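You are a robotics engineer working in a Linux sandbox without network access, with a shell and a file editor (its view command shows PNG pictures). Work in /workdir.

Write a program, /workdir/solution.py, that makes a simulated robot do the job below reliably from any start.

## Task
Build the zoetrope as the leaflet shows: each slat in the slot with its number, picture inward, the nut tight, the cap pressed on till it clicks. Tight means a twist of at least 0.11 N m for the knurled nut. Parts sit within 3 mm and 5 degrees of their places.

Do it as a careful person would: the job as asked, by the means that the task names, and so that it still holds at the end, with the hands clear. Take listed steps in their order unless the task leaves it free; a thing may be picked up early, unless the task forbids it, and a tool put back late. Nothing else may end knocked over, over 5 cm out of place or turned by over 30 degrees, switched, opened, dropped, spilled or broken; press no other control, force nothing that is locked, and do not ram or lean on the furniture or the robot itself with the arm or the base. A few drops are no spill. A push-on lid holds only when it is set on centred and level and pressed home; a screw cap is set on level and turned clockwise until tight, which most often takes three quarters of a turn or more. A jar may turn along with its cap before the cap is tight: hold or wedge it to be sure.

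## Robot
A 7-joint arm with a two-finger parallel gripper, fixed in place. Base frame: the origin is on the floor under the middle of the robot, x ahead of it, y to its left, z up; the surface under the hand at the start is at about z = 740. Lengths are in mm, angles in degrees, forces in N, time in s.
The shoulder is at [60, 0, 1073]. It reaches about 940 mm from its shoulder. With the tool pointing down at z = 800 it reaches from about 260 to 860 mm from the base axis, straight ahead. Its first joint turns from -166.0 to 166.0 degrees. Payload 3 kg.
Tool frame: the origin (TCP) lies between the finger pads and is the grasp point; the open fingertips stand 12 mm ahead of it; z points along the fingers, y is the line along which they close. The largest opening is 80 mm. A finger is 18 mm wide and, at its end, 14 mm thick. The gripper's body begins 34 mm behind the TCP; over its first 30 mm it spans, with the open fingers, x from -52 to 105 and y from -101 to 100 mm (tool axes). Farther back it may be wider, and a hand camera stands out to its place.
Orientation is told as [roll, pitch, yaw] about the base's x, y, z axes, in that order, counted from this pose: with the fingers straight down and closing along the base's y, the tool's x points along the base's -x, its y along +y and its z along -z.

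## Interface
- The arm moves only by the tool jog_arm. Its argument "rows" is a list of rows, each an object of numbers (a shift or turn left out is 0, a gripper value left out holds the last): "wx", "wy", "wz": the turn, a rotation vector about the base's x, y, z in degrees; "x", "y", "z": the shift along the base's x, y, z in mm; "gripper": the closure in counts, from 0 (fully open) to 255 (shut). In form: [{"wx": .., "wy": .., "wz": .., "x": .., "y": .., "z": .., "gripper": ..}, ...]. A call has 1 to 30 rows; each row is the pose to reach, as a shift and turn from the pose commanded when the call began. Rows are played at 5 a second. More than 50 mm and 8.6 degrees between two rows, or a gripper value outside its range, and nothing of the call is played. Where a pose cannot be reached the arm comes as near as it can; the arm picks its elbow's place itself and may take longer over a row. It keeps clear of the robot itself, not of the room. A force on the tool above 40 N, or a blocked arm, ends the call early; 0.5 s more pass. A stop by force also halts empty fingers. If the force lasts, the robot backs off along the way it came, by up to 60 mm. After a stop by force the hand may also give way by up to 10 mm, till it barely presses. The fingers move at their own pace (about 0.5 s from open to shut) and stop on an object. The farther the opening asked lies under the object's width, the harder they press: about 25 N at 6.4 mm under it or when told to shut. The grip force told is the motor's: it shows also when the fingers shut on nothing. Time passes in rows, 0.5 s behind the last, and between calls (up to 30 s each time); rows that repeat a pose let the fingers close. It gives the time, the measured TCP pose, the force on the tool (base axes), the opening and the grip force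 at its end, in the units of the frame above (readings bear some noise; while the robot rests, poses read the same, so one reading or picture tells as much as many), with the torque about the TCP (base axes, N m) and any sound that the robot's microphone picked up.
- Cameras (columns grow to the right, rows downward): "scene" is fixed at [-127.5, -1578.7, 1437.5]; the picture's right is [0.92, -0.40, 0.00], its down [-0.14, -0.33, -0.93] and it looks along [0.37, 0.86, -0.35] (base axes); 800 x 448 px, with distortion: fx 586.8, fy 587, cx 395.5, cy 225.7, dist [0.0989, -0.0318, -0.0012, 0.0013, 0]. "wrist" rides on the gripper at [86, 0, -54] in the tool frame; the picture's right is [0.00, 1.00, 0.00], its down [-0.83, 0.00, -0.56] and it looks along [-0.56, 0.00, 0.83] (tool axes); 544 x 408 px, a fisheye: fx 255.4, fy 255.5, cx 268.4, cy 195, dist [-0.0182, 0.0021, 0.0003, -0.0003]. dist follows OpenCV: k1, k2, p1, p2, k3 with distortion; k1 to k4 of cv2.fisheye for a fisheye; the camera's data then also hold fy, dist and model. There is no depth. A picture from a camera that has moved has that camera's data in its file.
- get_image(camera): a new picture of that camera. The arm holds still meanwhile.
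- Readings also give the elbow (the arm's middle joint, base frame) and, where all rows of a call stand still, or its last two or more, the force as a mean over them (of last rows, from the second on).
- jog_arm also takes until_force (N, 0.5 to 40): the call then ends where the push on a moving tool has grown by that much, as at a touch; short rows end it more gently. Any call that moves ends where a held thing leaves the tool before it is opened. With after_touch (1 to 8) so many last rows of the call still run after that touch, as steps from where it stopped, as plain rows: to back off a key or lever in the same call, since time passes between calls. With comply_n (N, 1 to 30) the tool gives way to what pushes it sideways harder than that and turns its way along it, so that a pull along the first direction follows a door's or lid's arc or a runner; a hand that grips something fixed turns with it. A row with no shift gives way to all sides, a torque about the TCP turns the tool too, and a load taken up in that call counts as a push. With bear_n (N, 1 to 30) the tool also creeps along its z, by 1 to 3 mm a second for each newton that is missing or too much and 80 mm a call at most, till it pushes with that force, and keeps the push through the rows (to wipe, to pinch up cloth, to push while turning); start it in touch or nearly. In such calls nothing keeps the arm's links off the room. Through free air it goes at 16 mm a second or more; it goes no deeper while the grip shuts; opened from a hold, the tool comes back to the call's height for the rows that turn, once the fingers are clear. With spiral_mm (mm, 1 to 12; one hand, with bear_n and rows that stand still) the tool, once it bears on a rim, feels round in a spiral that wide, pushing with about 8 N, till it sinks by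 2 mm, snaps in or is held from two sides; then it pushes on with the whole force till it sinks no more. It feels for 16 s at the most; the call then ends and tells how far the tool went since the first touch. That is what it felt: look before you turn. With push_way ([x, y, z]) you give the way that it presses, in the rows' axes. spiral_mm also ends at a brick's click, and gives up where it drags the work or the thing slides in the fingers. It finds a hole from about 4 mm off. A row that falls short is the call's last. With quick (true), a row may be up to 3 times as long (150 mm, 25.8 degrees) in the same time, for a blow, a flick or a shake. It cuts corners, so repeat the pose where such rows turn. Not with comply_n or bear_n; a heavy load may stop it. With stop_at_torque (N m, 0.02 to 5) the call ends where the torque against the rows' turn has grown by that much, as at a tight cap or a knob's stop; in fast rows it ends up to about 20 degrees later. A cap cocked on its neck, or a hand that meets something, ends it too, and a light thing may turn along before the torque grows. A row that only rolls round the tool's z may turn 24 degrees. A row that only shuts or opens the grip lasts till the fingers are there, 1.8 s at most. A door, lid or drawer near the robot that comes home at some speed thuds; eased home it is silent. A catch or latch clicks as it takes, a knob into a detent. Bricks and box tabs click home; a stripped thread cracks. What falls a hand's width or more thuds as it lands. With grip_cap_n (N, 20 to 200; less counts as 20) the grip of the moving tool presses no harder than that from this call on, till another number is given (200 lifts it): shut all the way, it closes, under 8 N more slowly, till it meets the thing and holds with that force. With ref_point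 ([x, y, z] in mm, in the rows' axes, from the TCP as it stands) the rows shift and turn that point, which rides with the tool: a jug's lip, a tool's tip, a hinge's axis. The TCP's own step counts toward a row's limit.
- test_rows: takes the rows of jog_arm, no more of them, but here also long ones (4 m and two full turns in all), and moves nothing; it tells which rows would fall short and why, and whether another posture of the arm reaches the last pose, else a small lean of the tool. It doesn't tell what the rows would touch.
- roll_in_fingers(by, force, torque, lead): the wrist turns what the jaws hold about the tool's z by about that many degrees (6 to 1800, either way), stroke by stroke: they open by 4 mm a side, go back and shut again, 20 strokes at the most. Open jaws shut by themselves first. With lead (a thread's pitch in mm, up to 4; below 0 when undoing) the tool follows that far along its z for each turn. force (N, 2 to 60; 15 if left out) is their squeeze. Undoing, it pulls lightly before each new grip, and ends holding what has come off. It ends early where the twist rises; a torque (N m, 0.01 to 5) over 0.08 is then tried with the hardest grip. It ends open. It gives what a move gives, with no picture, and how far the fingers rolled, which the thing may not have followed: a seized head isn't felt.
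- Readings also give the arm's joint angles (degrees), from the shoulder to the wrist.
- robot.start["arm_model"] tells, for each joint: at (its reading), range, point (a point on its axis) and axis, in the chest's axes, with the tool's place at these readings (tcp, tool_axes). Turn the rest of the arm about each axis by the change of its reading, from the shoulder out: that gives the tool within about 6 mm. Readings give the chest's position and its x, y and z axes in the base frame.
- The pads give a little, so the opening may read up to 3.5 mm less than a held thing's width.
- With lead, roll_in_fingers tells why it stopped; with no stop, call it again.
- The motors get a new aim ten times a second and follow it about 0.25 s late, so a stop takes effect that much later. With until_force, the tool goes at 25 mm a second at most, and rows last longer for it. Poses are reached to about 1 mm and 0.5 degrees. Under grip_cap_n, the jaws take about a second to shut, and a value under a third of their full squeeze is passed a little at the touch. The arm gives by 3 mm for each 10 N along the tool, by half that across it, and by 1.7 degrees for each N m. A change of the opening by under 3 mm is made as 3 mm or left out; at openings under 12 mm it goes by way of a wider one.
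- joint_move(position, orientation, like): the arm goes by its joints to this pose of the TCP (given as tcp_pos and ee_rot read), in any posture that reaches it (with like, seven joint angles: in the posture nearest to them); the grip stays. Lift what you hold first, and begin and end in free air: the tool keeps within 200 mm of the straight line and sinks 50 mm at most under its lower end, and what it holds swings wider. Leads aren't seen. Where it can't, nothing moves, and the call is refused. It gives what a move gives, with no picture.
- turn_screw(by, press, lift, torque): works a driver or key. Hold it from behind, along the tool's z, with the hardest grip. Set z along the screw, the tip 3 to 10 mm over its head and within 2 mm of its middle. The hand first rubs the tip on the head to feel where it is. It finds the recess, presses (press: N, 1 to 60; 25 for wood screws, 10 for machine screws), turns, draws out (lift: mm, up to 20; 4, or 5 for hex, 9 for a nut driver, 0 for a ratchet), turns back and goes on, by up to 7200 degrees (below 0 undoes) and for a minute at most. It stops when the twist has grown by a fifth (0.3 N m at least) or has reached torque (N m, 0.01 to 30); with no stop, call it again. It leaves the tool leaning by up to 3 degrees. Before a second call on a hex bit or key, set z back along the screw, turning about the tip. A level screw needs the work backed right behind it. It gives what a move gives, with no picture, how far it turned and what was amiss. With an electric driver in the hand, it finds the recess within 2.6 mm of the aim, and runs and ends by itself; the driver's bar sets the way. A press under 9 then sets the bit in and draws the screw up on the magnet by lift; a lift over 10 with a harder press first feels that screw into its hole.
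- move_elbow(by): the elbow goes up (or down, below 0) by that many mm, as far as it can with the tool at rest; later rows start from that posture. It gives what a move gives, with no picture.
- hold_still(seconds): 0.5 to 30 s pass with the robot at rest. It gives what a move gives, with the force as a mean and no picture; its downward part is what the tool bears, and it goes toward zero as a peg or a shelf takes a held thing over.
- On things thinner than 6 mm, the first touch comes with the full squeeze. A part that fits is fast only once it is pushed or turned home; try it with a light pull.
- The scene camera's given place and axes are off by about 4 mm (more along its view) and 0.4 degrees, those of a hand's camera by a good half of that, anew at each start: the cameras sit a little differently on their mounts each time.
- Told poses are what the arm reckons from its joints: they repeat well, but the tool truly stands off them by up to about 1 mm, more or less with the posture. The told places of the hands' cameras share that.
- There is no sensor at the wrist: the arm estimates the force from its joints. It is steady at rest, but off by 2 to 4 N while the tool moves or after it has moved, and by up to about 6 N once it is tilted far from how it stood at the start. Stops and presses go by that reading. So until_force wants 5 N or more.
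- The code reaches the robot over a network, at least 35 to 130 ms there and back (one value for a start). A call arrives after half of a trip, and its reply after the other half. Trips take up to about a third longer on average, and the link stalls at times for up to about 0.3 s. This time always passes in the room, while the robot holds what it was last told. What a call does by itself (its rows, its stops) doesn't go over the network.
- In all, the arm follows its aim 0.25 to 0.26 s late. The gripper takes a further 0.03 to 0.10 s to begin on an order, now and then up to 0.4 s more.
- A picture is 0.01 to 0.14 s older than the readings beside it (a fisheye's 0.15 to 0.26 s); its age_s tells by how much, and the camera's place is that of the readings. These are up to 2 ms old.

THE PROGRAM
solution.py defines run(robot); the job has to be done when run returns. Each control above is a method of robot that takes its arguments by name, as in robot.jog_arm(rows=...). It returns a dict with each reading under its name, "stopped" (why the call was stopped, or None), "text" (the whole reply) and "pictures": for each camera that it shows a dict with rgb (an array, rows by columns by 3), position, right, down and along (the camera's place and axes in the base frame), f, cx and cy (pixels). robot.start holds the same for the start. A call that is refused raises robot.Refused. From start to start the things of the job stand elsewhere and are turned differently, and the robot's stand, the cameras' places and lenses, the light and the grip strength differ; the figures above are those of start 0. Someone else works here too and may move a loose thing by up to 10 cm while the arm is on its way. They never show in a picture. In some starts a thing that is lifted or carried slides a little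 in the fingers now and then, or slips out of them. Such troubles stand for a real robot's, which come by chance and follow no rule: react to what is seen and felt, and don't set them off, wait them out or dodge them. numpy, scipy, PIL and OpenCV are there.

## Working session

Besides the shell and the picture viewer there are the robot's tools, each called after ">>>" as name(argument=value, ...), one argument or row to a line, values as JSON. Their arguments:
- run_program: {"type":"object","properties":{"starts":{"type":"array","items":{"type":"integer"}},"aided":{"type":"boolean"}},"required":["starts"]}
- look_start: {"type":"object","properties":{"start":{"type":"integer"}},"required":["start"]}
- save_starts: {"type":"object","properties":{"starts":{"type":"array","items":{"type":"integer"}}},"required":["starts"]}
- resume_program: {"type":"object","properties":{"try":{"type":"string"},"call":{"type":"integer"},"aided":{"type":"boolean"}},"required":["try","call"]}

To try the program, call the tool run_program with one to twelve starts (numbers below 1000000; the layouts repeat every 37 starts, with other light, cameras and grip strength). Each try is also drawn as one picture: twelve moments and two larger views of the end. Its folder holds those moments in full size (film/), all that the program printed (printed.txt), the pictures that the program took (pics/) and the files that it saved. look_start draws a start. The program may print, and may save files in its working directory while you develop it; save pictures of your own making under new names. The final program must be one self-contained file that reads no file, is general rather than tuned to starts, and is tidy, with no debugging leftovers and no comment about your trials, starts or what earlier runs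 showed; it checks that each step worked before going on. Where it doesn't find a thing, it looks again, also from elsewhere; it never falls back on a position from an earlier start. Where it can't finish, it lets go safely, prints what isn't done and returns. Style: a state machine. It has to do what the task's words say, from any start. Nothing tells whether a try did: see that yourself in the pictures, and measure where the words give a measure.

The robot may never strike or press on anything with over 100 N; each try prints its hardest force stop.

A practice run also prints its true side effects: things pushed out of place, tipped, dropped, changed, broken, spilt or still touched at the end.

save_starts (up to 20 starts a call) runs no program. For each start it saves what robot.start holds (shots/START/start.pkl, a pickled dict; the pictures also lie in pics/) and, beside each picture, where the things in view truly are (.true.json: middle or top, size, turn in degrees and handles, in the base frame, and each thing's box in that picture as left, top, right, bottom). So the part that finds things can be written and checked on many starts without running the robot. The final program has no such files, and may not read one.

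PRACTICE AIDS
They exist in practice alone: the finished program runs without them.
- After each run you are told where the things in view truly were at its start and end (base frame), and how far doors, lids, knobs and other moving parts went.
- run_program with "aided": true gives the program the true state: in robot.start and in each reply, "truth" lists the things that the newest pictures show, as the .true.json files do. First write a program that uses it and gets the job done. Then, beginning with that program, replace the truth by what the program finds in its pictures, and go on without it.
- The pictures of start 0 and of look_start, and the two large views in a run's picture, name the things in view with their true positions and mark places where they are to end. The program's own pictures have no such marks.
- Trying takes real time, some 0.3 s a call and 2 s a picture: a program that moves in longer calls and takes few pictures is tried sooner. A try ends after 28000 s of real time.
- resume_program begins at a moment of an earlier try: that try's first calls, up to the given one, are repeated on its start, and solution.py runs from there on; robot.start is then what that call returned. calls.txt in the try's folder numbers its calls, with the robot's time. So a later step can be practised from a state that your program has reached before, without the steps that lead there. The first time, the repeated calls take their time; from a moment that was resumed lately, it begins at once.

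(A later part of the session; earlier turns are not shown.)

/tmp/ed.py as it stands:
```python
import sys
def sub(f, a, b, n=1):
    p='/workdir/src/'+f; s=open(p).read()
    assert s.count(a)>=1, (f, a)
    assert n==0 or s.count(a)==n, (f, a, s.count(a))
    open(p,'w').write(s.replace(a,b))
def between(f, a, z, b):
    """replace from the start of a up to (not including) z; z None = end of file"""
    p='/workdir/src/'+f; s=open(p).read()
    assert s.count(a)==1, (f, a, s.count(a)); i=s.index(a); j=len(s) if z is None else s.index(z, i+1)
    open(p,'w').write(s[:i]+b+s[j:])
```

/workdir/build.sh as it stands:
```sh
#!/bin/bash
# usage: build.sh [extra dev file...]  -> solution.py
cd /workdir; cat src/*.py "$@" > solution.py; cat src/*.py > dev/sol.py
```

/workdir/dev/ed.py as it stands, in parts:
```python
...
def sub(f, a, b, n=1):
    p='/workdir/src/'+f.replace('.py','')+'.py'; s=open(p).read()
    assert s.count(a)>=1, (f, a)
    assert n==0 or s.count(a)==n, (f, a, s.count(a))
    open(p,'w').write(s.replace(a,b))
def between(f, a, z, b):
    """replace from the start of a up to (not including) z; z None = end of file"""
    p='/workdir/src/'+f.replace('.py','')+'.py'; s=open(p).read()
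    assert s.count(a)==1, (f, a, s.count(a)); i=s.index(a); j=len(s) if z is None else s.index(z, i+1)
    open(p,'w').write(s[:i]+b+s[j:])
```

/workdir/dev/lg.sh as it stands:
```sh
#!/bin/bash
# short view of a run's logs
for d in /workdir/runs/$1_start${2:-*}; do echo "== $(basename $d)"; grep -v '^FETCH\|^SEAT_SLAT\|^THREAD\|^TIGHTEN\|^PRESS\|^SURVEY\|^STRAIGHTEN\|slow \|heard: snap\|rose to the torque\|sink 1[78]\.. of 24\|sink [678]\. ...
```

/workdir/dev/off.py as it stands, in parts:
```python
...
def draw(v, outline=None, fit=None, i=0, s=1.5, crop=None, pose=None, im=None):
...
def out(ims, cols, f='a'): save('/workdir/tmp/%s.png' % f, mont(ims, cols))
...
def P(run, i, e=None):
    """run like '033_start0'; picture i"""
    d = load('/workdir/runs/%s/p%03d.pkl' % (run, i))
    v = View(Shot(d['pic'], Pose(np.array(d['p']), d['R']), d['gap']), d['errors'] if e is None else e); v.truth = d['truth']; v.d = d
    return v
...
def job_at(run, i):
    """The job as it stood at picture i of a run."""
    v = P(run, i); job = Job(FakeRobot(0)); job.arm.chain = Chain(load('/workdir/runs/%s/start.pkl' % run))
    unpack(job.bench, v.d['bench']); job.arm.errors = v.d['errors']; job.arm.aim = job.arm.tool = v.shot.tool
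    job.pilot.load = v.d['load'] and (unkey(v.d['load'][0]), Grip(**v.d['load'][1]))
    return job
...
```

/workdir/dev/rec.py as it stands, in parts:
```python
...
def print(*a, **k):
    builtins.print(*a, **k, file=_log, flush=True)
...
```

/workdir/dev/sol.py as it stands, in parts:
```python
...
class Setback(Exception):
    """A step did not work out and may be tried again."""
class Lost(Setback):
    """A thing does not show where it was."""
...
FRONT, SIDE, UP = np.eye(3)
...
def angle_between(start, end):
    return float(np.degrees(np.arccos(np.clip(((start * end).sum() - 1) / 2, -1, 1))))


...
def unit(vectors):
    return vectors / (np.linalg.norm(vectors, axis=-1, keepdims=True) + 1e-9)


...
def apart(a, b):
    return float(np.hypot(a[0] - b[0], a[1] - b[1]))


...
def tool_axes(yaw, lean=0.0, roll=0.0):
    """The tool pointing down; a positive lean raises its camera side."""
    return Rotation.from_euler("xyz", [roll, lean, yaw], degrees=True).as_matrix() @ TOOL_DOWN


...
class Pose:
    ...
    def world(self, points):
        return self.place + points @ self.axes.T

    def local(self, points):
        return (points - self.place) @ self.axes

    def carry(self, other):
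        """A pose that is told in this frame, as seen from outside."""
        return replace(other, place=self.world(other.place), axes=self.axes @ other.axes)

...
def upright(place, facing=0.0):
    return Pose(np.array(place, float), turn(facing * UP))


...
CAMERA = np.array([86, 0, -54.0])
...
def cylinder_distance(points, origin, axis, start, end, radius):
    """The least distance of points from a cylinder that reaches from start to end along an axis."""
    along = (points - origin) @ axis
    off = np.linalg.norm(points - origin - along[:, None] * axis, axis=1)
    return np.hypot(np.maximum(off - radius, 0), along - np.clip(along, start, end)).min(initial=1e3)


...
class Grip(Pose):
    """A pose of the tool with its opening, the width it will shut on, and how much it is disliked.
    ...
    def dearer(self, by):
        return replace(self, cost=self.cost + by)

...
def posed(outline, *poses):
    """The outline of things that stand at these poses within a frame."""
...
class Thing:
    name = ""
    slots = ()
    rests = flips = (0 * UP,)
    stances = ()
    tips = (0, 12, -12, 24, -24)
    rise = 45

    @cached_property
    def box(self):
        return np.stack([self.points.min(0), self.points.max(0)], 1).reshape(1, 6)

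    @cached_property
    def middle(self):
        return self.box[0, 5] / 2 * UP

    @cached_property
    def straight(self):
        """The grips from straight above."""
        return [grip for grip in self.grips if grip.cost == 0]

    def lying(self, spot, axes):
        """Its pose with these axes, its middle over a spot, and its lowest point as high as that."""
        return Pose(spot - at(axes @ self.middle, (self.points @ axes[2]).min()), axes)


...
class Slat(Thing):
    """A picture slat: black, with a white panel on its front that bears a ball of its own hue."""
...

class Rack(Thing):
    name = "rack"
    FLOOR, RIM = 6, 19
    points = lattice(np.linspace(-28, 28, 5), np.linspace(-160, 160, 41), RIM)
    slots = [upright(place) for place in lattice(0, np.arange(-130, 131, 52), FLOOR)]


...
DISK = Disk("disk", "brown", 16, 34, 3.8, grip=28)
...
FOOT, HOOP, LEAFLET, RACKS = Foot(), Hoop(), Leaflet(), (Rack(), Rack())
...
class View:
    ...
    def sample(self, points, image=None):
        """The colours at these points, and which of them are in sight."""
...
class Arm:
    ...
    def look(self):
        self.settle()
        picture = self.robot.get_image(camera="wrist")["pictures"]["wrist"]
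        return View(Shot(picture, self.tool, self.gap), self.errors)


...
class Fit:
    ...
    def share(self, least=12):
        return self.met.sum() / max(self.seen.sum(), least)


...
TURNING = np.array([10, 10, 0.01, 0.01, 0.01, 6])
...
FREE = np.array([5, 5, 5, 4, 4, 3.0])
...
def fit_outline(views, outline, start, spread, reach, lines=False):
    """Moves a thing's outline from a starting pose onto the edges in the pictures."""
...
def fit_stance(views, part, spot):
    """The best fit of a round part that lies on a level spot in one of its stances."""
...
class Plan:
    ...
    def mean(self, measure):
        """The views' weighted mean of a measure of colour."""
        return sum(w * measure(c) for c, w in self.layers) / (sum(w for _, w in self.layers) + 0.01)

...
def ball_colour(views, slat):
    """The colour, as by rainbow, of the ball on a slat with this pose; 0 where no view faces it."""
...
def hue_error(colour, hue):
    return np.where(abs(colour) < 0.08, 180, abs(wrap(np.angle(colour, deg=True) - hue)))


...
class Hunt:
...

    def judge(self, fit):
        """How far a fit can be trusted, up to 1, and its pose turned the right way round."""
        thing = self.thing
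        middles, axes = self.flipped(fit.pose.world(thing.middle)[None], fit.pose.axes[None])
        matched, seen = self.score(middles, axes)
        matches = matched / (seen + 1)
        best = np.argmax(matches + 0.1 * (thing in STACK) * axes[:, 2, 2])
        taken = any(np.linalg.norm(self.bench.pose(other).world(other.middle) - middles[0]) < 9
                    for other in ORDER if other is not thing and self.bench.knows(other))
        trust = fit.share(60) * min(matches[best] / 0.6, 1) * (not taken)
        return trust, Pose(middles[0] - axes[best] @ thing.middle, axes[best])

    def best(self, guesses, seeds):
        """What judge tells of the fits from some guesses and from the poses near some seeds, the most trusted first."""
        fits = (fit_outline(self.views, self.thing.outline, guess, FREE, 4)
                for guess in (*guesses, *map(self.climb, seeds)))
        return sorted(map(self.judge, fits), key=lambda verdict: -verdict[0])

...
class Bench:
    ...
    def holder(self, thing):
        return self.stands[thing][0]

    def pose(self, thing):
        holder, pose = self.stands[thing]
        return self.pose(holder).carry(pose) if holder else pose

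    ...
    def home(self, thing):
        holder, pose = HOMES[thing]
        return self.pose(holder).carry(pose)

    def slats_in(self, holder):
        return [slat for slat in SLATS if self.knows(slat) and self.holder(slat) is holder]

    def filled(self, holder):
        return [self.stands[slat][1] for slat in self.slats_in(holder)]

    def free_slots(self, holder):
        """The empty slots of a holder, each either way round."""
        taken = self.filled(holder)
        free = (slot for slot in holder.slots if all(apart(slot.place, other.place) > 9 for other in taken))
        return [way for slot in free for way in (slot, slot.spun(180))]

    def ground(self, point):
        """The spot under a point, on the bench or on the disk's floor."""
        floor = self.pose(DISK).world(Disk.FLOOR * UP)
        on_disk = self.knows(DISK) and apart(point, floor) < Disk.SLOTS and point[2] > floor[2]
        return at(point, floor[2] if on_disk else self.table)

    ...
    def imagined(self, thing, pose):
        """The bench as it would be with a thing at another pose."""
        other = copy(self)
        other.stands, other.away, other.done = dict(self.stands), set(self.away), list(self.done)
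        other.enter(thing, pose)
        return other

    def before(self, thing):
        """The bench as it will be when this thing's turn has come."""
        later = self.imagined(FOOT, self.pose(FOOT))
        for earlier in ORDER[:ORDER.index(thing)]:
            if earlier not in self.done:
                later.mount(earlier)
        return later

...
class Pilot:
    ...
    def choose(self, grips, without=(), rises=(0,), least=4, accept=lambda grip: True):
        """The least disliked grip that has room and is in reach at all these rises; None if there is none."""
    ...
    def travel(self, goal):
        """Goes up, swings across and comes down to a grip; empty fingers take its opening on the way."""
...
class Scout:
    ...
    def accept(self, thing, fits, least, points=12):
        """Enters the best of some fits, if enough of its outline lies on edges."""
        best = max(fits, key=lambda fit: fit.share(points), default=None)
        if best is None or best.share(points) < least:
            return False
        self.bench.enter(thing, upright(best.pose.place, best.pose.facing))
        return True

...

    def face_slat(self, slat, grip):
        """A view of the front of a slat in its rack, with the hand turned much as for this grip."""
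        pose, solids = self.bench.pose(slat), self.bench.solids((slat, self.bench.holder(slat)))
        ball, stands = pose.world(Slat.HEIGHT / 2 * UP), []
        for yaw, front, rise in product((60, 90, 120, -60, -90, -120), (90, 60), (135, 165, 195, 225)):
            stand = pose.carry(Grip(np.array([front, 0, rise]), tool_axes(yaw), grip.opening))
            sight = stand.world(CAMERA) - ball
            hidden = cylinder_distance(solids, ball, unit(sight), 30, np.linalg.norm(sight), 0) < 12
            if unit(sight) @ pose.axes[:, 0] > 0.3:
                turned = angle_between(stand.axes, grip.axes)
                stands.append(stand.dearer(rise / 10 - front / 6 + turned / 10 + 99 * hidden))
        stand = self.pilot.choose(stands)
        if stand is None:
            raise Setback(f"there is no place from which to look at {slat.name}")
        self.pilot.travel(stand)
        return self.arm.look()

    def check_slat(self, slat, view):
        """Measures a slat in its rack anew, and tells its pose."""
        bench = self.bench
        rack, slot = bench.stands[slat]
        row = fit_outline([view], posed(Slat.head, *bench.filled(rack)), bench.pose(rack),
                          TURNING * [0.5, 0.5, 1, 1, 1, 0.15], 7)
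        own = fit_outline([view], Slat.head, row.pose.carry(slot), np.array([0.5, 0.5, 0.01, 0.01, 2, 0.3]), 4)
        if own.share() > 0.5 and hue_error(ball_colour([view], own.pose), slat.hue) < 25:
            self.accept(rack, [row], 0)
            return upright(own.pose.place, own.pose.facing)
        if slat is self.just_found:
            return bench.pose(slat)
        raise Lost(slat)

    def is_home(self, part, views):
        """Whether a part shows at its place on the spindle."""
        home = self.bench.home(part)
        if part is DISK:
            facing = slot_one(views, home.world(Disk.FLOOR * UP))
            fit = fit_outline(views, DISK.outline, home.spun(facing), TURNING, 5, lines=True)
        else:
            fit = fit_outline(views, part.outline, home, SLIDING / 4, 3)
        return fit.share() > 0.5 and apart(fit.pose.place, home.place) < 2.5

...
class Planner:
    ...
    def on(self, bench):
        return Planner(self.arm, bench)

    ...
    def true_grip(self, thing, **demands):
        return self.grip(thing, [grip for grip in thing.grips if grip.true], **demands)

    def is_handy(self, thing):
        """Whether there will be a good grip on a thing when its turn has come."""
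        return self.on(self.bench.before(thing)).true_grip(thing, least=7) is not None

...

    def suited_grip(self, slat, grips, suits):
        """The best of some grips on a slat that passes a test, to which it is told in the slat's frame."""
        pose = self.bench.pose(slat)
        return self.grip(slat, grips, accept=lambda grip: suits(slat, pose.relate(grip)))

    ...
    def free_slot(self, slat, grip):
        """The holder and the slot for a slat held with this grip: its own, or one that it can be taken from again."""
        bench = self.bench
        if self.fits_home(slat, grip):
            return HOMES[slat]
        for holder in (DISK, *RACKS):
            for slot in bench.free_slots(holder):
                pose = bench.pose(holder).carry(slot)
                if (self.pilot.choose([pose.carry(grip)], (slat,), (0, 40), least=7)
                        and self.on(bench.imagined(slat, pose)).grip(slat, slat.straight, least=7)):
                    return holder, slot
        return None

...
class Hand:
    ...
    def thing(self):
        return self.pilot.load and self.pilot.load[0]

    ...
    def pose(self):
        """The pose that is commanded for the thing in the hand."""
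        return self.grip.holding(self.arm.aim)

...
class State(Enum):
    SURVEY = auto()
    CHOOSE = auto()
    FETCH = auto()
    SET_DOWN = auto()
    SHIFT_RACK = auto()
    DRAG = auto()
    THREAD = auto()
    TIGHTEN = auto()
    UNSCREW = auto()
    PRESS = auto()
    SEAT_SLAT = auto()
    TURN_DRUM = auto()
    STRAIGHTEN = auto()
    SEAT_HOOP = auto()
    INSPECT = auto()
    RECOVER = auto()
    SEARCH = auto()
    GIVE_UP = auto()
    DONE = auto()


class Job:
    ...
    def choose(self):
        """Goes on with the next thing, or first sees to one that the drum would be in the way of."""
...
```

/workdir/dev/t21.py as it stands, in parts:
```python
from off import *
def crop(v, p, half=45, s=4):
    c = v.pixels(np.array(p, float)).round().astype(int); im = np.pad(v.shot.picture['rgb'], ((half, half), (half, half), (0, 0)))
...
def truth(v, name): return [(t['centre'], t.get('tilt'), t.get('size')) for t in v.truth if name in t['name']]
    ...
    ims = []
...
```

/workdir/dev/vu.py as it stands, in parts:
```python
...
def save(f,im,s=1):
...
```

```bash
cd /workdir; for s in 112 114 115 118 121 122 123; do dev/lg.sh 052 $s 150 | grep -v 'hoop \[\|leans\|hunt p'; done
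```

```text
== 052_start112
SET_DOWN nut t=216 p=29 c=134
   down at [500. 352. 754.] tool tilt 0 thing tilt 0
SHIFT_RACK slat 7 t=576 p=42 c=266
   ! refused 459 joint_move it found no way there; nothing moved {'position': [452.0, 479.0, 1018.0], 'orientation': [0.0, 38.0, 127.0], 'like': [61.0
END calls 658 done 19
== 052_start114
SET_DOWN collar t=206 p=29 c=134
   down at [710.  65. 756.] tool tilt 10 thing tilt 0
  TROUBLE the cap is not where it was
SEARCH cap t=511 p=39 c=234
   confirm 0.88 [594. -10. 750.] tilt 0
   FOUND cap None [594. -10. 750.] tilt 0
   sink 1.5 of 12.0 [353.  324.1 877.6] [-1.5, 0.2, 0.8]
   sink 0.0 of 12.0 [354.2 319.8 877.6] [-2.1, -0.3, 1.9]
   sink -0.2 of 12.0 [353.3 322.8 877.6] [-2.0, 1.1, -0.9]
END calls 740 done 19
== 052_start115
   sink 0.6 of 8.5 [177.4 471.6 851.6] [1.1, -0.6, -0.6]
END calls 717 done 19
== 052_start118
  TROUBLE the fingers shut to 0.0 mm instead of 30.0 mm
   sink 0.9 of 24.0 [561.4 465.6 876.7] [-0.2, -0.2, 0.6]
   sink -0.2 of 24.0 [565.9 465.6 876.7] [-0.9, -0.3, 1.1]
   sink 0.3 of 24.0 [562.7 465.6 876.7] [-3.3, -0.9, 1.4]
   sink -0.3 of 24.0 [560.1 465.6 876.7] [-0.2, 0.5, 0.7]
   sink -0.0 of 24.0 [561.4 466.9 876.7] [0.3, -0.5, -0.7]
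END calls 682 done 19
== 052_start121
   sink 2.1 of 5.5 [235.1 469.2 822.1] [0.1, -1.0, 0.3]
   sink -2.2 of 5.5 [232.1 472.5 822.1] [1.2, 1.5, 3.2]
END calls 711 done 19
== 052_start122
  TROUBLE the collar is not where it was
SEARCH collar t=238 p=32 c=152
   confirm 0.91 [811.  12. 744.] tilt 0 true tilt 0 err [ 0.  0. -1.]
   FOUND collar None [811.  12. 744.] tilt 0 true tilt 0 err [ 0.  0. -1.]
SHIFT_RACK slat 12 t=594 p=51 c=291
   sink -5.4 of 5.5 [502.4 183.3 822. ] [-0.6, -0.8, 1.7]
   sink -17.3 of 5.5 [504.7 179.4 822. ] [0.1, -0.8, 2.0]
   sink -5.5 of 5.5 [502.4 183.3 822. ] [0.6, -0.6, 1.4]
  TROUBLE the disk is not where it was
SEARCH disk t=1071 p=90 c=635
END calls 762 done 19
== 052_start123
   ! 363 jog_arm t=677 [478.6, 534.4, 857.8] 0.0 stopped in row 3: the held thing left the tool [] -0.5 
  TROUBLE a move ended early: stopped in row 3: the held thing left the tool
SEARCH slat 5 t=682 p=54 c=366
   confirm 0.68 [477. 532. 793.] tilt 3 true tilt 4 err [ 0.  0. -1.]
   FOUND slat 5 rack [479. 534. 794.] tilt 0 true tilt 4 err [ 2.  2. -0.]
   ! 493 jog_arm t=858 [658.5, 307.2, 1014.8] 0.0 stopped in row 6: the held thing left the tool ['heard: thud'] -0.1 
  TROUBLE a move ended early: stopped in row 6: the held thing left the tool
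SEARCH slat 8 t=863 p=73 c=496
   confirm 0.66 [735. 353. 742.] tilt 90 true tilt 90 err [ 0. -0. -0.]
   FOUND slat 8 None [735. 353. 742.] tilt 90 true tilt 90 err [ 0. -0.  0.]
END calls 820 done 19
```

```bash
cd /workdir; sed -n '/^FETCH slat 12/,/^SEARCH slat 12/p' runs/052_start117/log.txt | cut -c1-170; echo; sed -n '/FOUND slat 11/,/no place/p' runs/052_start116/log.txt | cut -c1-170;  sed -n '/^FETCH slat 12/,/^STRAIGHTEN/p' runs/052_start122/log.txt | cut -c1-170
```

```text
FETCH slat 12 t=1112 p=85 c=638
   grip slat 12 tilt 45 cost 100 w 5 True
SEAT_SLAT slat 12 t=1127 p=86 c=650
   HAND slat 12 p 86 off [ 7.7 -0.5 12.8] tilt 11 gap 3.8
   HAND slat 12 p 87 off [ 8.   0.2 12.6] tilt 11 gap 3.8
  TROUBLE the disk is not where it was
SEARCH disk t=1136 p=88 c=658
   HAND slat 12 p 88 off [ 8.5 -0.3 12.7] tilt 56 gap 3.8
   HAND slat 12 p 89 off [ 8.   0.7 12.8] tilt 56 gap 3.8
   HAND slat 12 p 90 off [ 7.8  0.3 12.7] tilt 56 gap 3.8
   HAND slat 12 p 91 off [ 7.8 -0.2 12.7] tilt 56 gap 3.8
SEAT_SLAT slat 12 t=1160 p=92 c=672
   HAND slat 12 p 92 off [ 7.9  0.6 12.3] tilt 11 gap 3.8
   HAND slat 12 p 93 off [ 7.5  0.4 12.9] tilt 11 gap 3.8
   sink -12.6 of 5.5 [481.1 413.7 822.6] [-3.4, -0.8, 1.9]
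   sink -13.2 of 5.5 [482.3 418.  822.6] [-2.1, -1.0, 2.6]
   sink -13.3 of 5.5 [482.8 413.2 822.6] [-0.9, -0.8, 2.5]
   sink -13.3 of 5.5 [479.4 414.2 822.6] [-2.6, -0.1, 1.1]
   sink -13.3 of 5.5 [480.7 412.3 822.6] [-2.3, -0.1, 1.6]
   sink -13.2 of 5.5 [481.5 415.2 822.6] [-1.8, -0.6, 3.0]
  TROUBLE the slat 12 does not go in
RECOVER slat 12 t=1200 p=94 c=699
   HAND slat 12 p 94 off [-0.5  0.9 16.9] tilt 44 gap 3.8
   held [-3.   0.9 18.2] turn 3.3 [156. 416. 959.] tilt 42 true tilt 44 err [0. 0. 1.]
SEAT_SLAT slat 12 t=1211 p=95 c=706
   HAND slat 12 p 95 off [ 2.1 -0.7 -0.1] tilt 5 gap 3.8
   HAND slat 12 p 96 off [ 1.8 -1.   0.2] tilt 5 gap 3.8
  TROUBLE the disk is not where it was
SEARCH disk t=1221 p=97 c=714
   HAND slat 12 p 97 off [ 1.9 -0.7 -0.5] tilt 47 gap 3.8
   HAND slat 12 p 98 off [ 2.7 -0.8  0.2] tilt 47 gap 3.8
   HAND slat 12 p 99 off [ 2.6 -0.1 -0.5] tilt 47 gap 3.8
   HAND slat 12 p 100 off [ 2.2 -0.5  0.1] tilt 46 gap 3.8
SEAT_SLAT slat 12 t=1244 p=101 c=728
   ! 731 joint_move t=1248 [482.0, 396.8, 1043.0] 0.0 the held thing left the tool; the commanded pose is now the measured one ['heard: thud'] -3.0 
  TROUBLE a swing ended early: the held thing left the tool; the commanded pose is now the measured one
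RECOVER slat 12 t=1248 p=101 c=731
  TROUBLE a swing ended early: the held thing left the tool; the commanded pose is now the measured one
SEARCH slat 12 t=1252 p=101 c=733

   FOUND slat 11 None [253. 681. 779.] tilt 90 true tilt 90 err [-0.  0. -1.]
   slow SEARCH 8
FETCH slat 11 t=1058 p=91 c=640
   grip slat 11 tilt 1 cost 125 w 5 True
SEAT_SLAT slat 11 t=1075 p=91 c=648
   sink 0.0 of 10.0 [576.9 374.7 758.4] [1.2, -1.3, -0.4]
   sink 0.0 of 10.0 [573.8 371.4 758.4] [1.2, -1.7, 1.3]
   sink 0.2 of 10.0 [575.6 375.9 758.4] [1.0, -2.4, -0.8]
   sink 0.0 of 10.0 [578.2 373.4 758.4] [1.8, -2.1, 1.0]
   sink 0.1 of 10.0 [577.9 375.8 758.4] [1.3, -2.3, 0.2]
   sink 0.0 of 10.0 [575.9 373.6 758.4] [1.6, -2.3, 0.6]
  TROUBLE the slat 11 does not go in
RECOVER slat 11 t=1117 p=93 c=674
   ! 676 jog_arm t=1121 [575.2, 374.1, 885.5] 0.0 stopped in row 3: the held thing left the tool; the commanded pose is now the measured one [] 0.0 
   HAND slat 11 p 93 off [  26.5 -201.3   85.3] tilt 0 gap 0.0
   held [0. 0. 0.] turn 0.0 [ 76. 511. 947.] tilt 89 true tilt 0 err [-201.   33.   85.]
SEAT_SLAT slat 11 t=1129 p=94 c=682
   HAND slat 11 p 94 off [-108.9  -76.5  118.8] tilt 4 gap 0.0
  TROUBLE the fingers hold nothing
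RECOVER slat 11 t=1136 p=95 c=687
  TROUBLE the fingers hold nothing
SEARCH slat 11 t=1140 p=95 c=689
   hunt p99 0.92 0.69 0.26 0.06 0.05 -0.16 -0.34 [631. 401. 754.] tilt 106 true tilt 105 err [-0. -0. -0.]
   hunt p103 0.91 0.90 0.90 0.90 [631. 401. 754.] tilt 106 true tilt 105 err [-0. -0. -0.]
   confirm 0.91 [631. 401. 754.] tilt 106 true tilt 105 err [-0. -0. -0.]
   FOUND slat 11 None [631. 401. 754.] tilt 106 true tilt 105 err [-0. -0. -0.]
   slow SEARCH 9
FETCH slat 11 t=1182 p=103 c=716
   grip slat 11 tilt 17 cost 70 w 41 False
SEAT_SLAT slat 11 t=1204 p=104 c=728
   sink -0.9 of 10.0 [151.3 784.8 758.4] [-1.5, -3.9, 1.8]
   sink -1.0 of 10.0 [148.1 781.7 758.4] [-2.0, -4.5, 2.0]
   sink -1.0 of 10.0 [150.1 786.1 758.4] [-0.1, -5.2, 0.8]
   sink -0.5 of 10.0 [152.6 783.5 758.4] [-1.4, -4.6, 1.3]
   sink -0.8 of 10.0 [152.4 785.9 758.4] [-0.2, -4.3, 2.8]
   leans [ 3.8  3.5  3.5 -4.2  3.5  3.8 -0.3 -4.   0.  -0.2] p 108
FETCH slat 11 t=1266 p=108 c=764
  TROUBLE there is no place from which to look at slat 11
FETCH slat 12 t=1046 p=87 c=615
   grip slat 12 tilt 45 cost 116 w 5 True
SEAT_SLAT slat 12 t=1062 p=88 c=627
  TROUBLE the disk is not where it was
SEARCH disk t=1071 p=90 c=635
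   HAND slat 12 p 90 off [-1.   0.4  0.2] tilt 45 gap 5.0
   HAND slat 12 p 91 off [-1.5 -0.   0.1] tilt 45 gap 5.0
   HAND slat 12 p 92 off [-0.5  0.2  0.3] tilt 45 gap 5.0
   HAND slat 12 p 93 off [-1.4  0.5  1.1] tilt 45 gap 5.0
SEAT_SLAT slat 12 t=1092 p=94 c=649
STRAIGHTEN hoop t=1111 p=96 c=662
```

```bash
cd /workdir/dev; cat > t30.py <<'E'
from t21 import *
ims=[draw(P('052_start117', i), s=1) for i in (86,87,92,93,94,95,96,105,107)]
out(ims,3)
E
python3 t30.py
```

```text
(no output)
```

View /workdir/tmp/a.png

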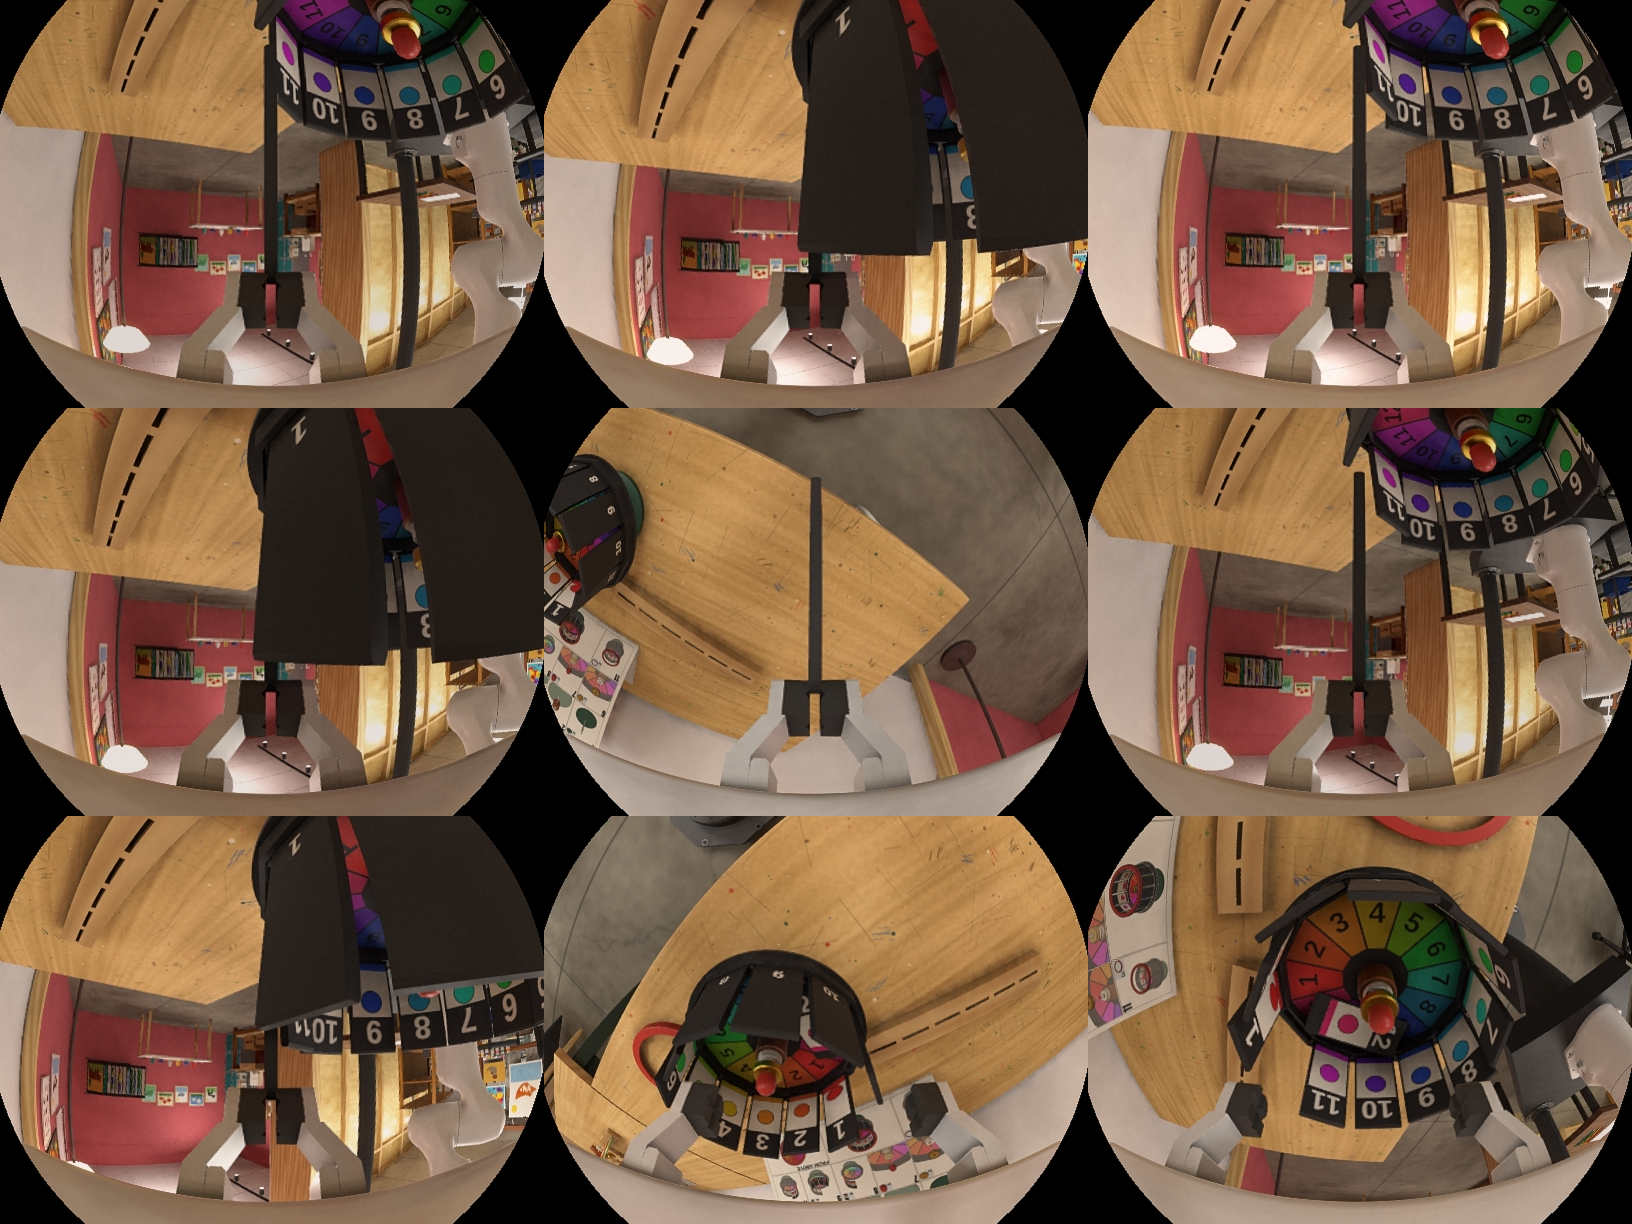

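```bash
cd /workdir; for d in runs/039_start* runs/044_start* runs/052_start*; do s=${d##*start}; echo "$(basename $d) L$((s%37)): $(grep -h '   grip\|SHIFT_RACK\|^TURN_DRUM' $d/log.txt | sed 's/   grip //; s/ w [0-9]* True//; s/ t=.*//; s/tilt /t/; s/cost /c/; s/slat /s/; s/TURN_DRUM/TD/; s/SHIFT_RACK/SR/' | tr '\n' ';' | cut -c1-330)"; done; ls tmp/*.png | head -30
```

```text
039_start1 L1: nut t0 c39 True;collar t44 c86 True;SR s7;s2 t16 c33 True;s6 t8 c9 True;s7 t38 c99 True;
039_start10 L10: bearing t16 c33 True;s7 t30 c73 True;
039_start11 L11: SR s12;s12 t45 c117 True;
039_start14 L14: nut t10 c56 False;collar t24 c78 True;
039_start16 L16: nut t0 c66 False;collar t16 c31 True;s7 t8 c10 True;s8 t22 c25 True;s10 t22 c25 True;s11 t8 c9 True;
039_start2 L2: s9 t8 c9 True;
039_start25 L25: s9 t8 c10 True;s10 t22 c23 True;s11 t38 c71 True;s12 t16 c19 True;
039_start3 L3: bearing t28 c95 True;collar t10 c84 True;
039_start36 L36: bearing t0 c34 True;nut t10 c55 False;s5 t22 c71 True;s10 t8 c9 True;s11 t16 c16 True;
039_start5 L5: bearing t16 c39 True;nut t10 c55 False;
039_start6 L6: nut t10 c55 False;SR s12;   slow SR 15;SR s12;   slow SR 41;s12 t22 c92 True;
039_start8 L8: 
044_start100 L26: 
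044_start101 L27: bearing t24 c41;nut t0 c52;s1 t31 c67 w 41 False;
044_start102 L28: 
044_start103 L29: SR column;column t28 c85;
044_start104 L30: collar t10 c25;SR nut;   slow SR 9;
044_start105 L31: 
044_start106 L32: s3 t8 c11;s5 t0 c17;s6 t38 c175;s10 t22 c23;
044_start107 L33: bearing t24 c54;s10 t34 c64 w 41 False;
044_start108 L34: bearing t0 c36;collar t0 c32;
044_start109 L35: column t18 c53;column t29 c131 w 36 False;cap t20 c67 w 18 False;s6 t16 c31;s10 t8 c9;s12 t22 c74;
044_start110 L36: bearing t18 c39;nut t10 c55 w 28 False;s5 t22 c68;s10 t8 c9;s11 t16 c16;
044_start111 L0: column t0 c25;
052_start112 L1: nut t0 c40;collar t44 c86;SR s7;s2 t22 c37;s6 t8 c9;s7 t38 c99;s11 t8 c9;
052_start113 L2: 
052_start114 L3: bearing t28 c94;collar t10 c84;
052_start115 L4: s2 t8 c19;s7 t38 c90;s12 t8 c26;
052_start116 L5: bearing t16 c38;bearing t16 c43;nut t10 c55 w 28 False;s11 t1 c125;s11 t17 c70 w 41 False;
052_start117 L6: nut t10 c55 w 28 False;SR s12;SR s12;   slow SR 32;s8 t13 c12;s12 t45 c100;
052_start118 L7: bearing t0 c45;s6 t8 c9;s12 t0 c16;
052_start119 L8: 
052_start120 L9: SR s12;s2 t16 c22;s7 t30 c74;s12 t45 c103;
052_start121 L10: bearing t16 c33;s7 t30 c73;
052_start122 L11: SR s12;s12 t45 c116;
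052_start123 L12: s8 t1 c91 w 41 False;
tmp/a.png
tmp/b.png
tmp/c.png
tmp/l0.png
tmp/l1.png
tmp/l2.png
tmp/l3.png
tmp/m_scene_0.png
tmp/m_scene_12.png
tmp/m_wrist_0.png
tmp/m_wrist_12.png
tmp/r.png
tmp/s.png
tmp/v1.png
```

```bash
cd /workdir/dev; cat > t31.py <<'E'
from t21 import *
run='052_start118'; job=job_at(run, 30); L=job.bench.pose(LEAFLET)
y,h=np.meshgrid(np.arange(-215,215,0.33), np.arange(310,-5,-0.33))
pts=L.world(np.stack([-h*0.5, y, h*0.866],-1))
best=[]
for run in ('052_start118','052_start115','052_start121'):
  job=job_at(run, 30); L=job.bench.pose(LEAFLET); pts=L.world(np.stack([-h*0.5, y, h*0.866],-1))
  for i in range(15,80):
    v=P(run,i); c=pts[::40,::40]; col,sh=v.sample(c)
    n=L.axes@np.array([0.866,0,0.5]); d=v.origin-c.mean((0,1))
    best.append((sh.mean()*(unit(d)@n)/np.linalg.norm(d)**2*(sh.mean()>0.8), run,i))
best.sort(reverse=True); print(best[:3])
_,run,i=best[0]; job=job_at(run, 30); L=job.bench.pose(LEAFLET); pts=L.world(np.stack([-h*0.5, y, h*0.866],-1))
save('/workdir/tmp/a.png', P(run,i).sample(pts)[0].astype(np.uint8))
E
python3 t31.py
```

```text
[(np.float64(5.420443522719647e-06), '052_start115', 44), (np.float64(0.0), '052_start121', 79), (np.float64(0.0), '052_start121', 78)]
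```

View /workdir/tmp/a.png

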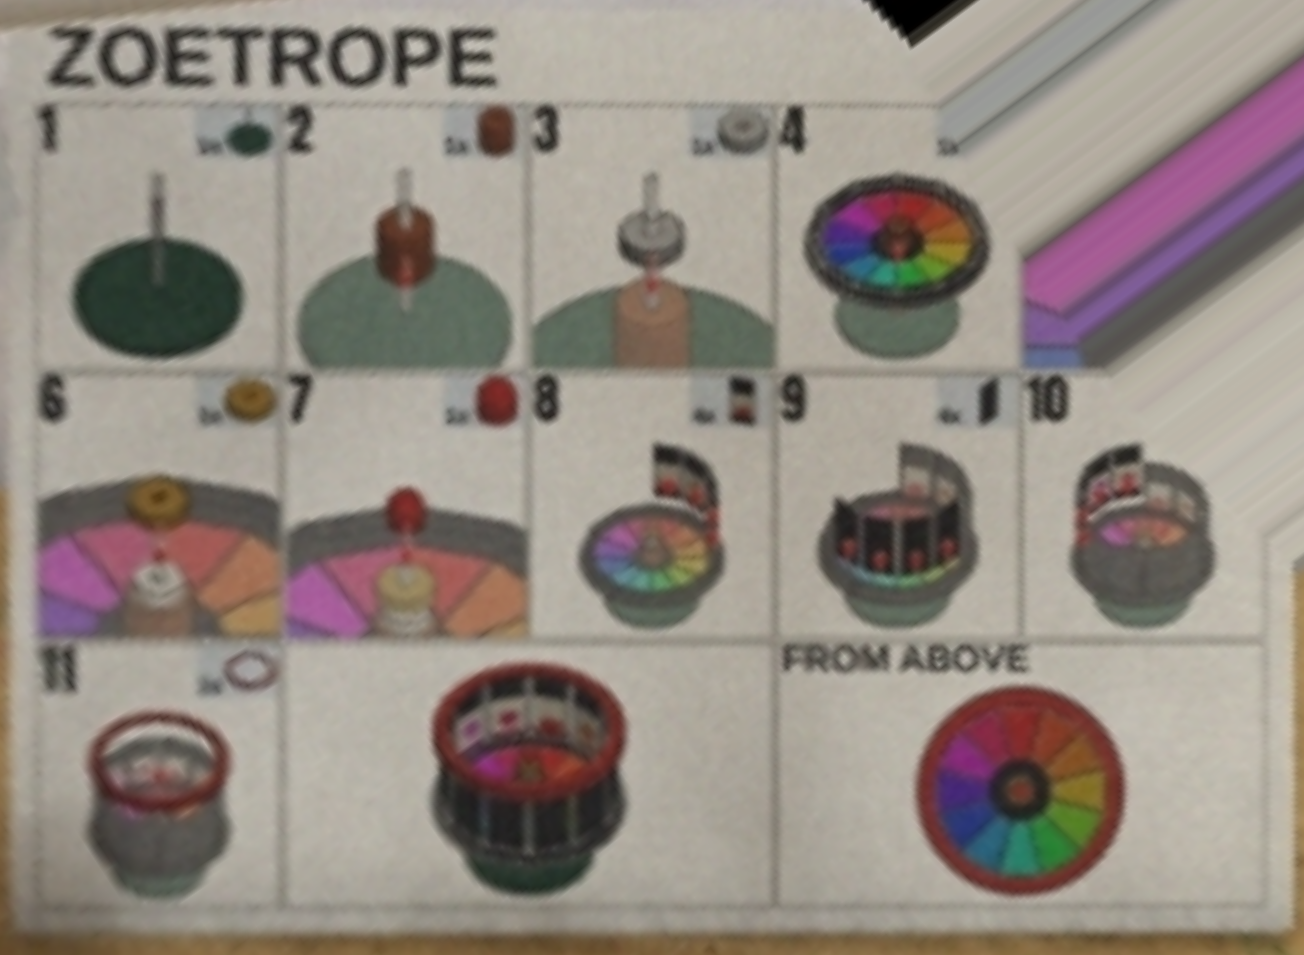

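```bash
cd /workdir/dev; cat > t32.py <<'E'
from t21 import *
for run in ('052_start116','052_start118','052_start121','052_start117'):
  print(run)
  n=len(glob.glob('/workdir/runs/%s/p*.pkl'%run)); last=None; tr={}
  for i in range(24,n):
    v=P(run,i); job=job_at(run,i)
    for t in v.truth:
        if 'rack' in t['name'] or 'holder' in t['name']: tr[t['name']+str(np.round(np.array(t['centre'])[:2]/100))]=t
    row=[]
    for r in RACKS:
        p=job.bench.pose(r); t=min(tr.values(), key=lambda t: apart(t['centre'],p.place), default=None)
        if t: row.append((len(job.bench.slats_in(r)), *(p.local(np.array(t['centre']))[:2]).round(1), round((p.facing-t['yaw']+45)%90-45,1)))
    if row!=last and (last is None or [r[0] for r in row]!=[r[0] for r in last]): print('  ',i,[tuple(map(float,r)) for r in row])
    last=row
E
python3 t32.py 2>&1 | tail -70
```

```text
052_start116
   24 []
052_start118
   24 []
   25 [(6.0, -73.9, -551.0, 6.1), (6.0, -1.2, -0.5, 0.2)]
   44 [(5.0, -0.1, -0.6, 0.1), (6.0, -1.2, -0.5, 0.2)]
   47 [(5.0, -0.1, -0.6, 0.1), (5.0, -1.0, -0.1, 0.1)]
   50 [(4.0, -0.2, -0.4, 0.0), (5.0, -1.0, -0.1, 0.1)]
   53 [(4.0, -0.2, -0.4, 0.0), (4.0, -0.8, -0.5, 0.2)]
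   56 [(4.0, -0.2, -0.4, 0.0), (3.0, -0.4, -0.1, 0.3)]
   59 [(3.0, 0.3, -0.9, -0.3), (3.0, -0.4, -0.1, 0.3)]
   62 [(3.0, 0.3, -0.9, -0.3), (2.0, -0.9, -0.4, 0.2)]
   65 [(2.0, -0.2, -0.3, -0.1), (2.0, -0.9, -0.4, 0.2)]
   68 [(2.0, -0.2, -0.3, -0.1), (1.0, -0.2, -0.1, 0.4)]
   71 [(1.0, 0.5, -0.9, -1.0), (1.0, -0.2, -0.1, 0.4)]
   74 [(1.0, 0.5, -0.9, -1.0), (0.0, -0.6, -0.6, -0.4)]
   77 [(0.0, -1.6, -0.5, -0.7), (0.0, -0.6, -0.6, -0.4)]
052_start121
   24 []
052_start117
   24 []
   25 [(6.0, -46.6, -363.5, 15.0), (6.0, -0.7, -0.3, -0.3)]
   45 [(5.0, -31.4, -385.5, 14.8), (6.0, -0.7, -0.3, -0.3)]
   48 [(5.0, -31.4, -385.5, 14.8), (5.0, -0.9, -0.3, -0.7)]
   51 [(4.0, -32.6, -384.8, 14.9), (5.0, -0.9, -0.3, -0.7)]
   54 [(4.0, -1.1, -0.0, -0.1), (4.0, -1.1, -0.3, -0.4)]
   57 [(4.0, -1.1, -0.0, -0.1), (3.0, -2.1, 0.5, -0.2)]
   60 [(3.0, -0.5, -0.7, -0.7), (3.0, -2.1, 0.5, -0.2)]
   63 [(3.0, -0.5, -0.7, -0.7), (2.0, -1.4, -0.8, -0.6)]
   66 [(2.0, -0.5, 0.1, -0.5), (2.0, -1.4, -0.8, -0.6)]
   77 [(2.0, -0.5, 0.1, -0.5), (1.0, -0.8, -0.3, -0.2)]
   80 [(1.0, -0.3, -0.8, -1.1), (1.0, -0.8, -0.3, -0.2)]
   83 [(1.0, -0.3, -0.8, -1.1), (0.0, -1.5, -0.9, -1.1)]
   86 [(0.0, -3.1, -0.6, -1.5), (0.0, -1.5, -0.9, -1.1)]
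```

```bash
cd /workdir; cd dev; cat ed.py; python3 - <<'E'
from ed import *
# hunt: close views of a round part trust the outline
sub('65_hunt', '''    def judge(self, fit):
        """How far a fit can be trusted, up to 1, and its pose turned the right way round."""''', '''    def judge(self, fit, leeway=0.0):
        """How far a fit can be trusted, up to 1, and its pose turned the right way round."""''')
sub('65_hunt', "trust = fit.share(60) * min(matches[best] / 0.6, 1) * (not taken)", "trust = fit.share(60) * min((matches[best] + leeway) / 0.6, 1) * (not taken)")
between('65_hunt', '    def best(self, guesses, seeds):', None, '''    def best(self, guesses, seeds, leeway=0.0):
        """What judge tells of the fits from some guesses and from the poses near some seeds, the most trusted first."""
        fits = (fit_outline(self.views, self.thing.outline, guess, FREE, 4)
                for guess in (*guesses, *map(self.climb, seeds)))
        return sorted((self.judge(fit, leeway) for fit in fits), key=lambda verdict: -verdict[0])

    def confirm(self, guess):
        """What judge tells of the best fit near a guess.

        A round part more likely lies in a stance than not, and its gloss hides much of its tint from close by.
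        """
        middle, leeway = self.thing.middle, 0.6 * bool(self.thing.stances)
        trust, pose = self.best([guess], [guess.world(middle)] * 3, leeway)[0]
        if self.thing.stances:
            verdict = self.judge(fit_stance(self.views, self.thing, self.bench.ground(pose.world(middle))), leeway)
            if verdict[0] > 0.75 * trust:
                return verdict
        return trust, pose


''')
# kit: no pushes
between('15_kit', '''    @cached_property
    def pushes(self):''', 'class Rack(Thing):', '\n')
# scout
between('78_scout', '    def face_slat(self, slat, grip):', '    def is_home(', '''    def face_slat(self, slat, grip):
        """A view of a slat in its rack, of its front if that can be had, with the hand turned much as for this grip."""
        pose, solids = self.bench.pose(slat), self.bench.solids((slat, self.bench.holder(slat)))
        ball, stands = pose.world(Slat.HEIGHT / 2 * UP), []
        for yaw, front, rise in product((60, 90, 120, -60, -90, -120), (90, 60, -90), (135, 165, 195, 225)):
            stand = pose.carry(Grip(np.array([front, 0, rise]), tool_axes(yaw), grip.opening))
            sight = stand.world(CAMERA) - ball
            hidden = cylinder_distance(solids, ball, unit(sight), 30, np.linalg.norm(sight), 0) < 12
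            if abs(unit(sight) @ pose.axes[:, 0]) > 0.3:
                turned = angle_between(stand.axes, grip.axes)
                stands.append(stand.dearer(rise / 10 - front / 6 + turned / 10 + 99 * hidden))
        stand = self.pilot.choose(stands)
        if stand is None:
            raise Setback(f"there is no place from which to look at {slat.name}")
        self.pilot.travel(stand)
        return self.arm.look()

    def check_slat(self, slat, view):
        """Measures a slat in its rack anew, and the rack as long as it holds enough slats; tells the slat's pose."""
        bench = self.bench
        rack, slot = bench.stands[slat]
        row = fit_outline([view], posed(Slat.head, *bench.filled(rack)), bench.pose(rack),
                          TURNING * [0.5, 0.5, 1, 1, 1, 0.15], 7)
        own = fit_outline([view], Slat.head, row.pose.carry(slot), np.array([0.5, 0.5, 0.01, 0.01, 2, 0.3]), 4)
        from_behind = own.pose.local(view.origin)[0] < 0
        if own.share() > 0.5 and (from_behind or hue_error(ball_colour([view], own.pose), slat.hue) < 25):
            if len(bench.filled(rack)) > 3:
                self.accept(rack, [row], 0)
            return upright(own.pose.place, own.pose.facing)
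        if slat is self.just_found:
            return bench.pose(slat)
        raise Lost(slat)

''')
# planner
between('80_plan', '    def is_handy(self, thing):', '    def suited_grip(', '''    def later_cost(self, thing):
        """How much the best true grip on a thing will be disliked when its turn has come."""
        grip = self.on(self.bench.before(thing)).true_grip(thing, least=7)
        return grip.cost if grip else np.inf

    def is_handy(self, thing):
        return self.later_cost(thing) < np.inf

    def gets_cramped(self, slat):
        """Whether a slat had better go to another slot of a rack now, before the drum's wall grows up beside it."""
        later = self.later_cost(slat)
        grip = later > 50 and self.suited_grip(slat, (grip for grip in slat.grips if grip.true), self.free_slot)
        return bool(grip) and grip.cost < later - 25

    def fits_home(self, slat, grip):
        """Whether it is a slat's turn, and it can go into its slot with this grip as the drum stands."""
        return slat is self.bench.next and bool(self.pilot.choose([self.bench.home(slat).carry(grip)], (slat,), (0, 25)))

''')
sub('80_plan', '''        for holder in (DISK, *RACKS):
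            for slot in bench.free_slots(holder):
                pose = bench.pose(holder).carry(slot)
                if (self.pilot.choose([pose.carry(grip)], (slat,), (0, 40), least=7)
                        and self.on(bench.imagined(slat, pose)).grip(slat, slat.straight, least=7)):''', '''        for holder in (DISK, *RACKS) if slat is bench.next else RACKS:
            for slot in bench.free_slots(holder):
                pose = bench.pose(holder).carry(slot)
                if (self.pilot.choose([pose.carry(grip)], (slat,), (0, 40), least=7)
                        and self.on(bench.imagined(slat, pose).before(slat)).grip(slat, slat.straight, least=7)):''')
E
../build.sh >/dev/null; cat t10.py; ls ../data/0 ../data/4
```

```text
import sys
def sub(f, a, b, n=1):
    p='/workdir/src/'+f.replace('.py','')+'.py'; s=open(p).read()
    assert s.count(a)>=1, (f, a)
    assert n==0 or s.count(a)==n, (f, a, s.count(a))
    open(p,'w').write(s.replace(a,b))
def between(f, a, z, b):
    """replace from the start of a up to (not including) z; z None = end of file"""
    p='/workdir/src/'+f.replace('.py','')+'.py'; s=open(p).read()
    assert s.count(a)==1, (f, a, s.count(a)); i=s.index(a); j=len(s) if z is None else s.index(z, i+1)
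    open(p,'w').write(s[:i]+b+s[j:])
from off import *
for s in map(int, sys.argv[1:]) if len(sys.argv)>1 else range(37):
    if not os.path.exists('/workdir/data/%d/bench2.pkl' % s): continue
    job = layout(s); b, pl = job.bench, job.planner; t0 = time.time(); line = '%d' % s
    def tell(t, g): return ' %s[l%.0f c%.0f%s]' % (t.name, 180 - g.tilt, g.cost, '' if g.true else ' regrip') if g.cost > 14 else ''
    def shift(t):
        r = pl.rack_shift(t, job.dragged)
        if r is None: return ' %s NOSHIFT' % t.name
        by, slat, g = r; rack = b.holder(slat); job.dragged[rack] += by; b.enter(rack, b.pose(rack).shifted(by))
        return ' %s shift%.0f by s%d' % (t.name, np.linalg.norm(by), slat.number)
    def move(t):
        g = pl.grip(t)
        if g is None: return ' %s NOGRIP' % t.name
        local = b.pose(t).relate(g); b.away.add(t); job.arm.aim = g; d = pl.free_spot(t, local)
        if d is None: b.away.discard(t); return ' %s NOSPOT' % t.name
        b.enter(t, upright(at(local.holding(d).place, b.table))); return ' %s moved%.0f' % (t.name, apart(d.place, g.place))
    for t in ORDER:
        for later in {DISK: (COLLAR, NUT, CAP), SLATS[0]: SLATS[1:]}.get(t, ()):
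            if not pl.is_handy(later):
                if later in SLATS or pl.grip(later) is None: line += shift(later)
                if later not in SLATS and not pl.is_handy(later): line += move(later)
        g = pl.grip(t)
        if g is None: line += shift(t); g = pl.grip(t)
        if g is None: line += ' %s NONE' % t.name; b.mount(t); continue
        line += tell(t, g)
        if not g.true: line += move(t); g = pl.grip(t)
        if t in SLATS and not pl.true_grip(t, accept=partial(pl.fits_home, t)):
            turns = np.array([by for by in range(-165, 166, 15) if by]); gains = pl.easy_slats(b.pose(DISK).facing + turns) - abs(turns) / 200
            w = pl.drum_turn([turns[i] for i in np.argsort(-gains) if gains[i] > 0]); line += ' turn%s@%d' % (w and w[0], t.number)
            if w: b.enter(DISK, b.pose(DISK).spun(w[0]))
        if t in STACK:
            local = b.pose(t).relate(g); h = pl.over_spindle(t, local)
            if h is None: line += ' %s NOHOVER' % t.name
        b.mount(t)
        if t is DISK: b.enter(DISK, upright(b.place(DISK), local.holding(h).facing))
    print(line, '%.0fs' % (time.time() - t0), flush=True)
../data/0:
bench.pkl
bench2.pkl
c0.pkl
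c1.pkl
c2.pkl
c3.pkl
c4.pkl
c5.pkl
c6.pkl
c7.pkl
cal.pkl
calls.txt
film
film.png
pics
printed.txt
s0.pkl
s1.pkl
s10.pkl
s2.pkl
s3.pkl
s4.pkl
s5.pkl
s6.pkl
s7.pkl
s8.pkl
s9.pkl
solution.py

../data/4:
calls.txt
film
film.png
pics
printed.txt
s0.pkl
s1.pkl
s2.pkl
s3.pkl
s4.pkl
s5.pkl
s6.pkl
s7.pkl
s8.pkl
s9.pkl
solution.py
```

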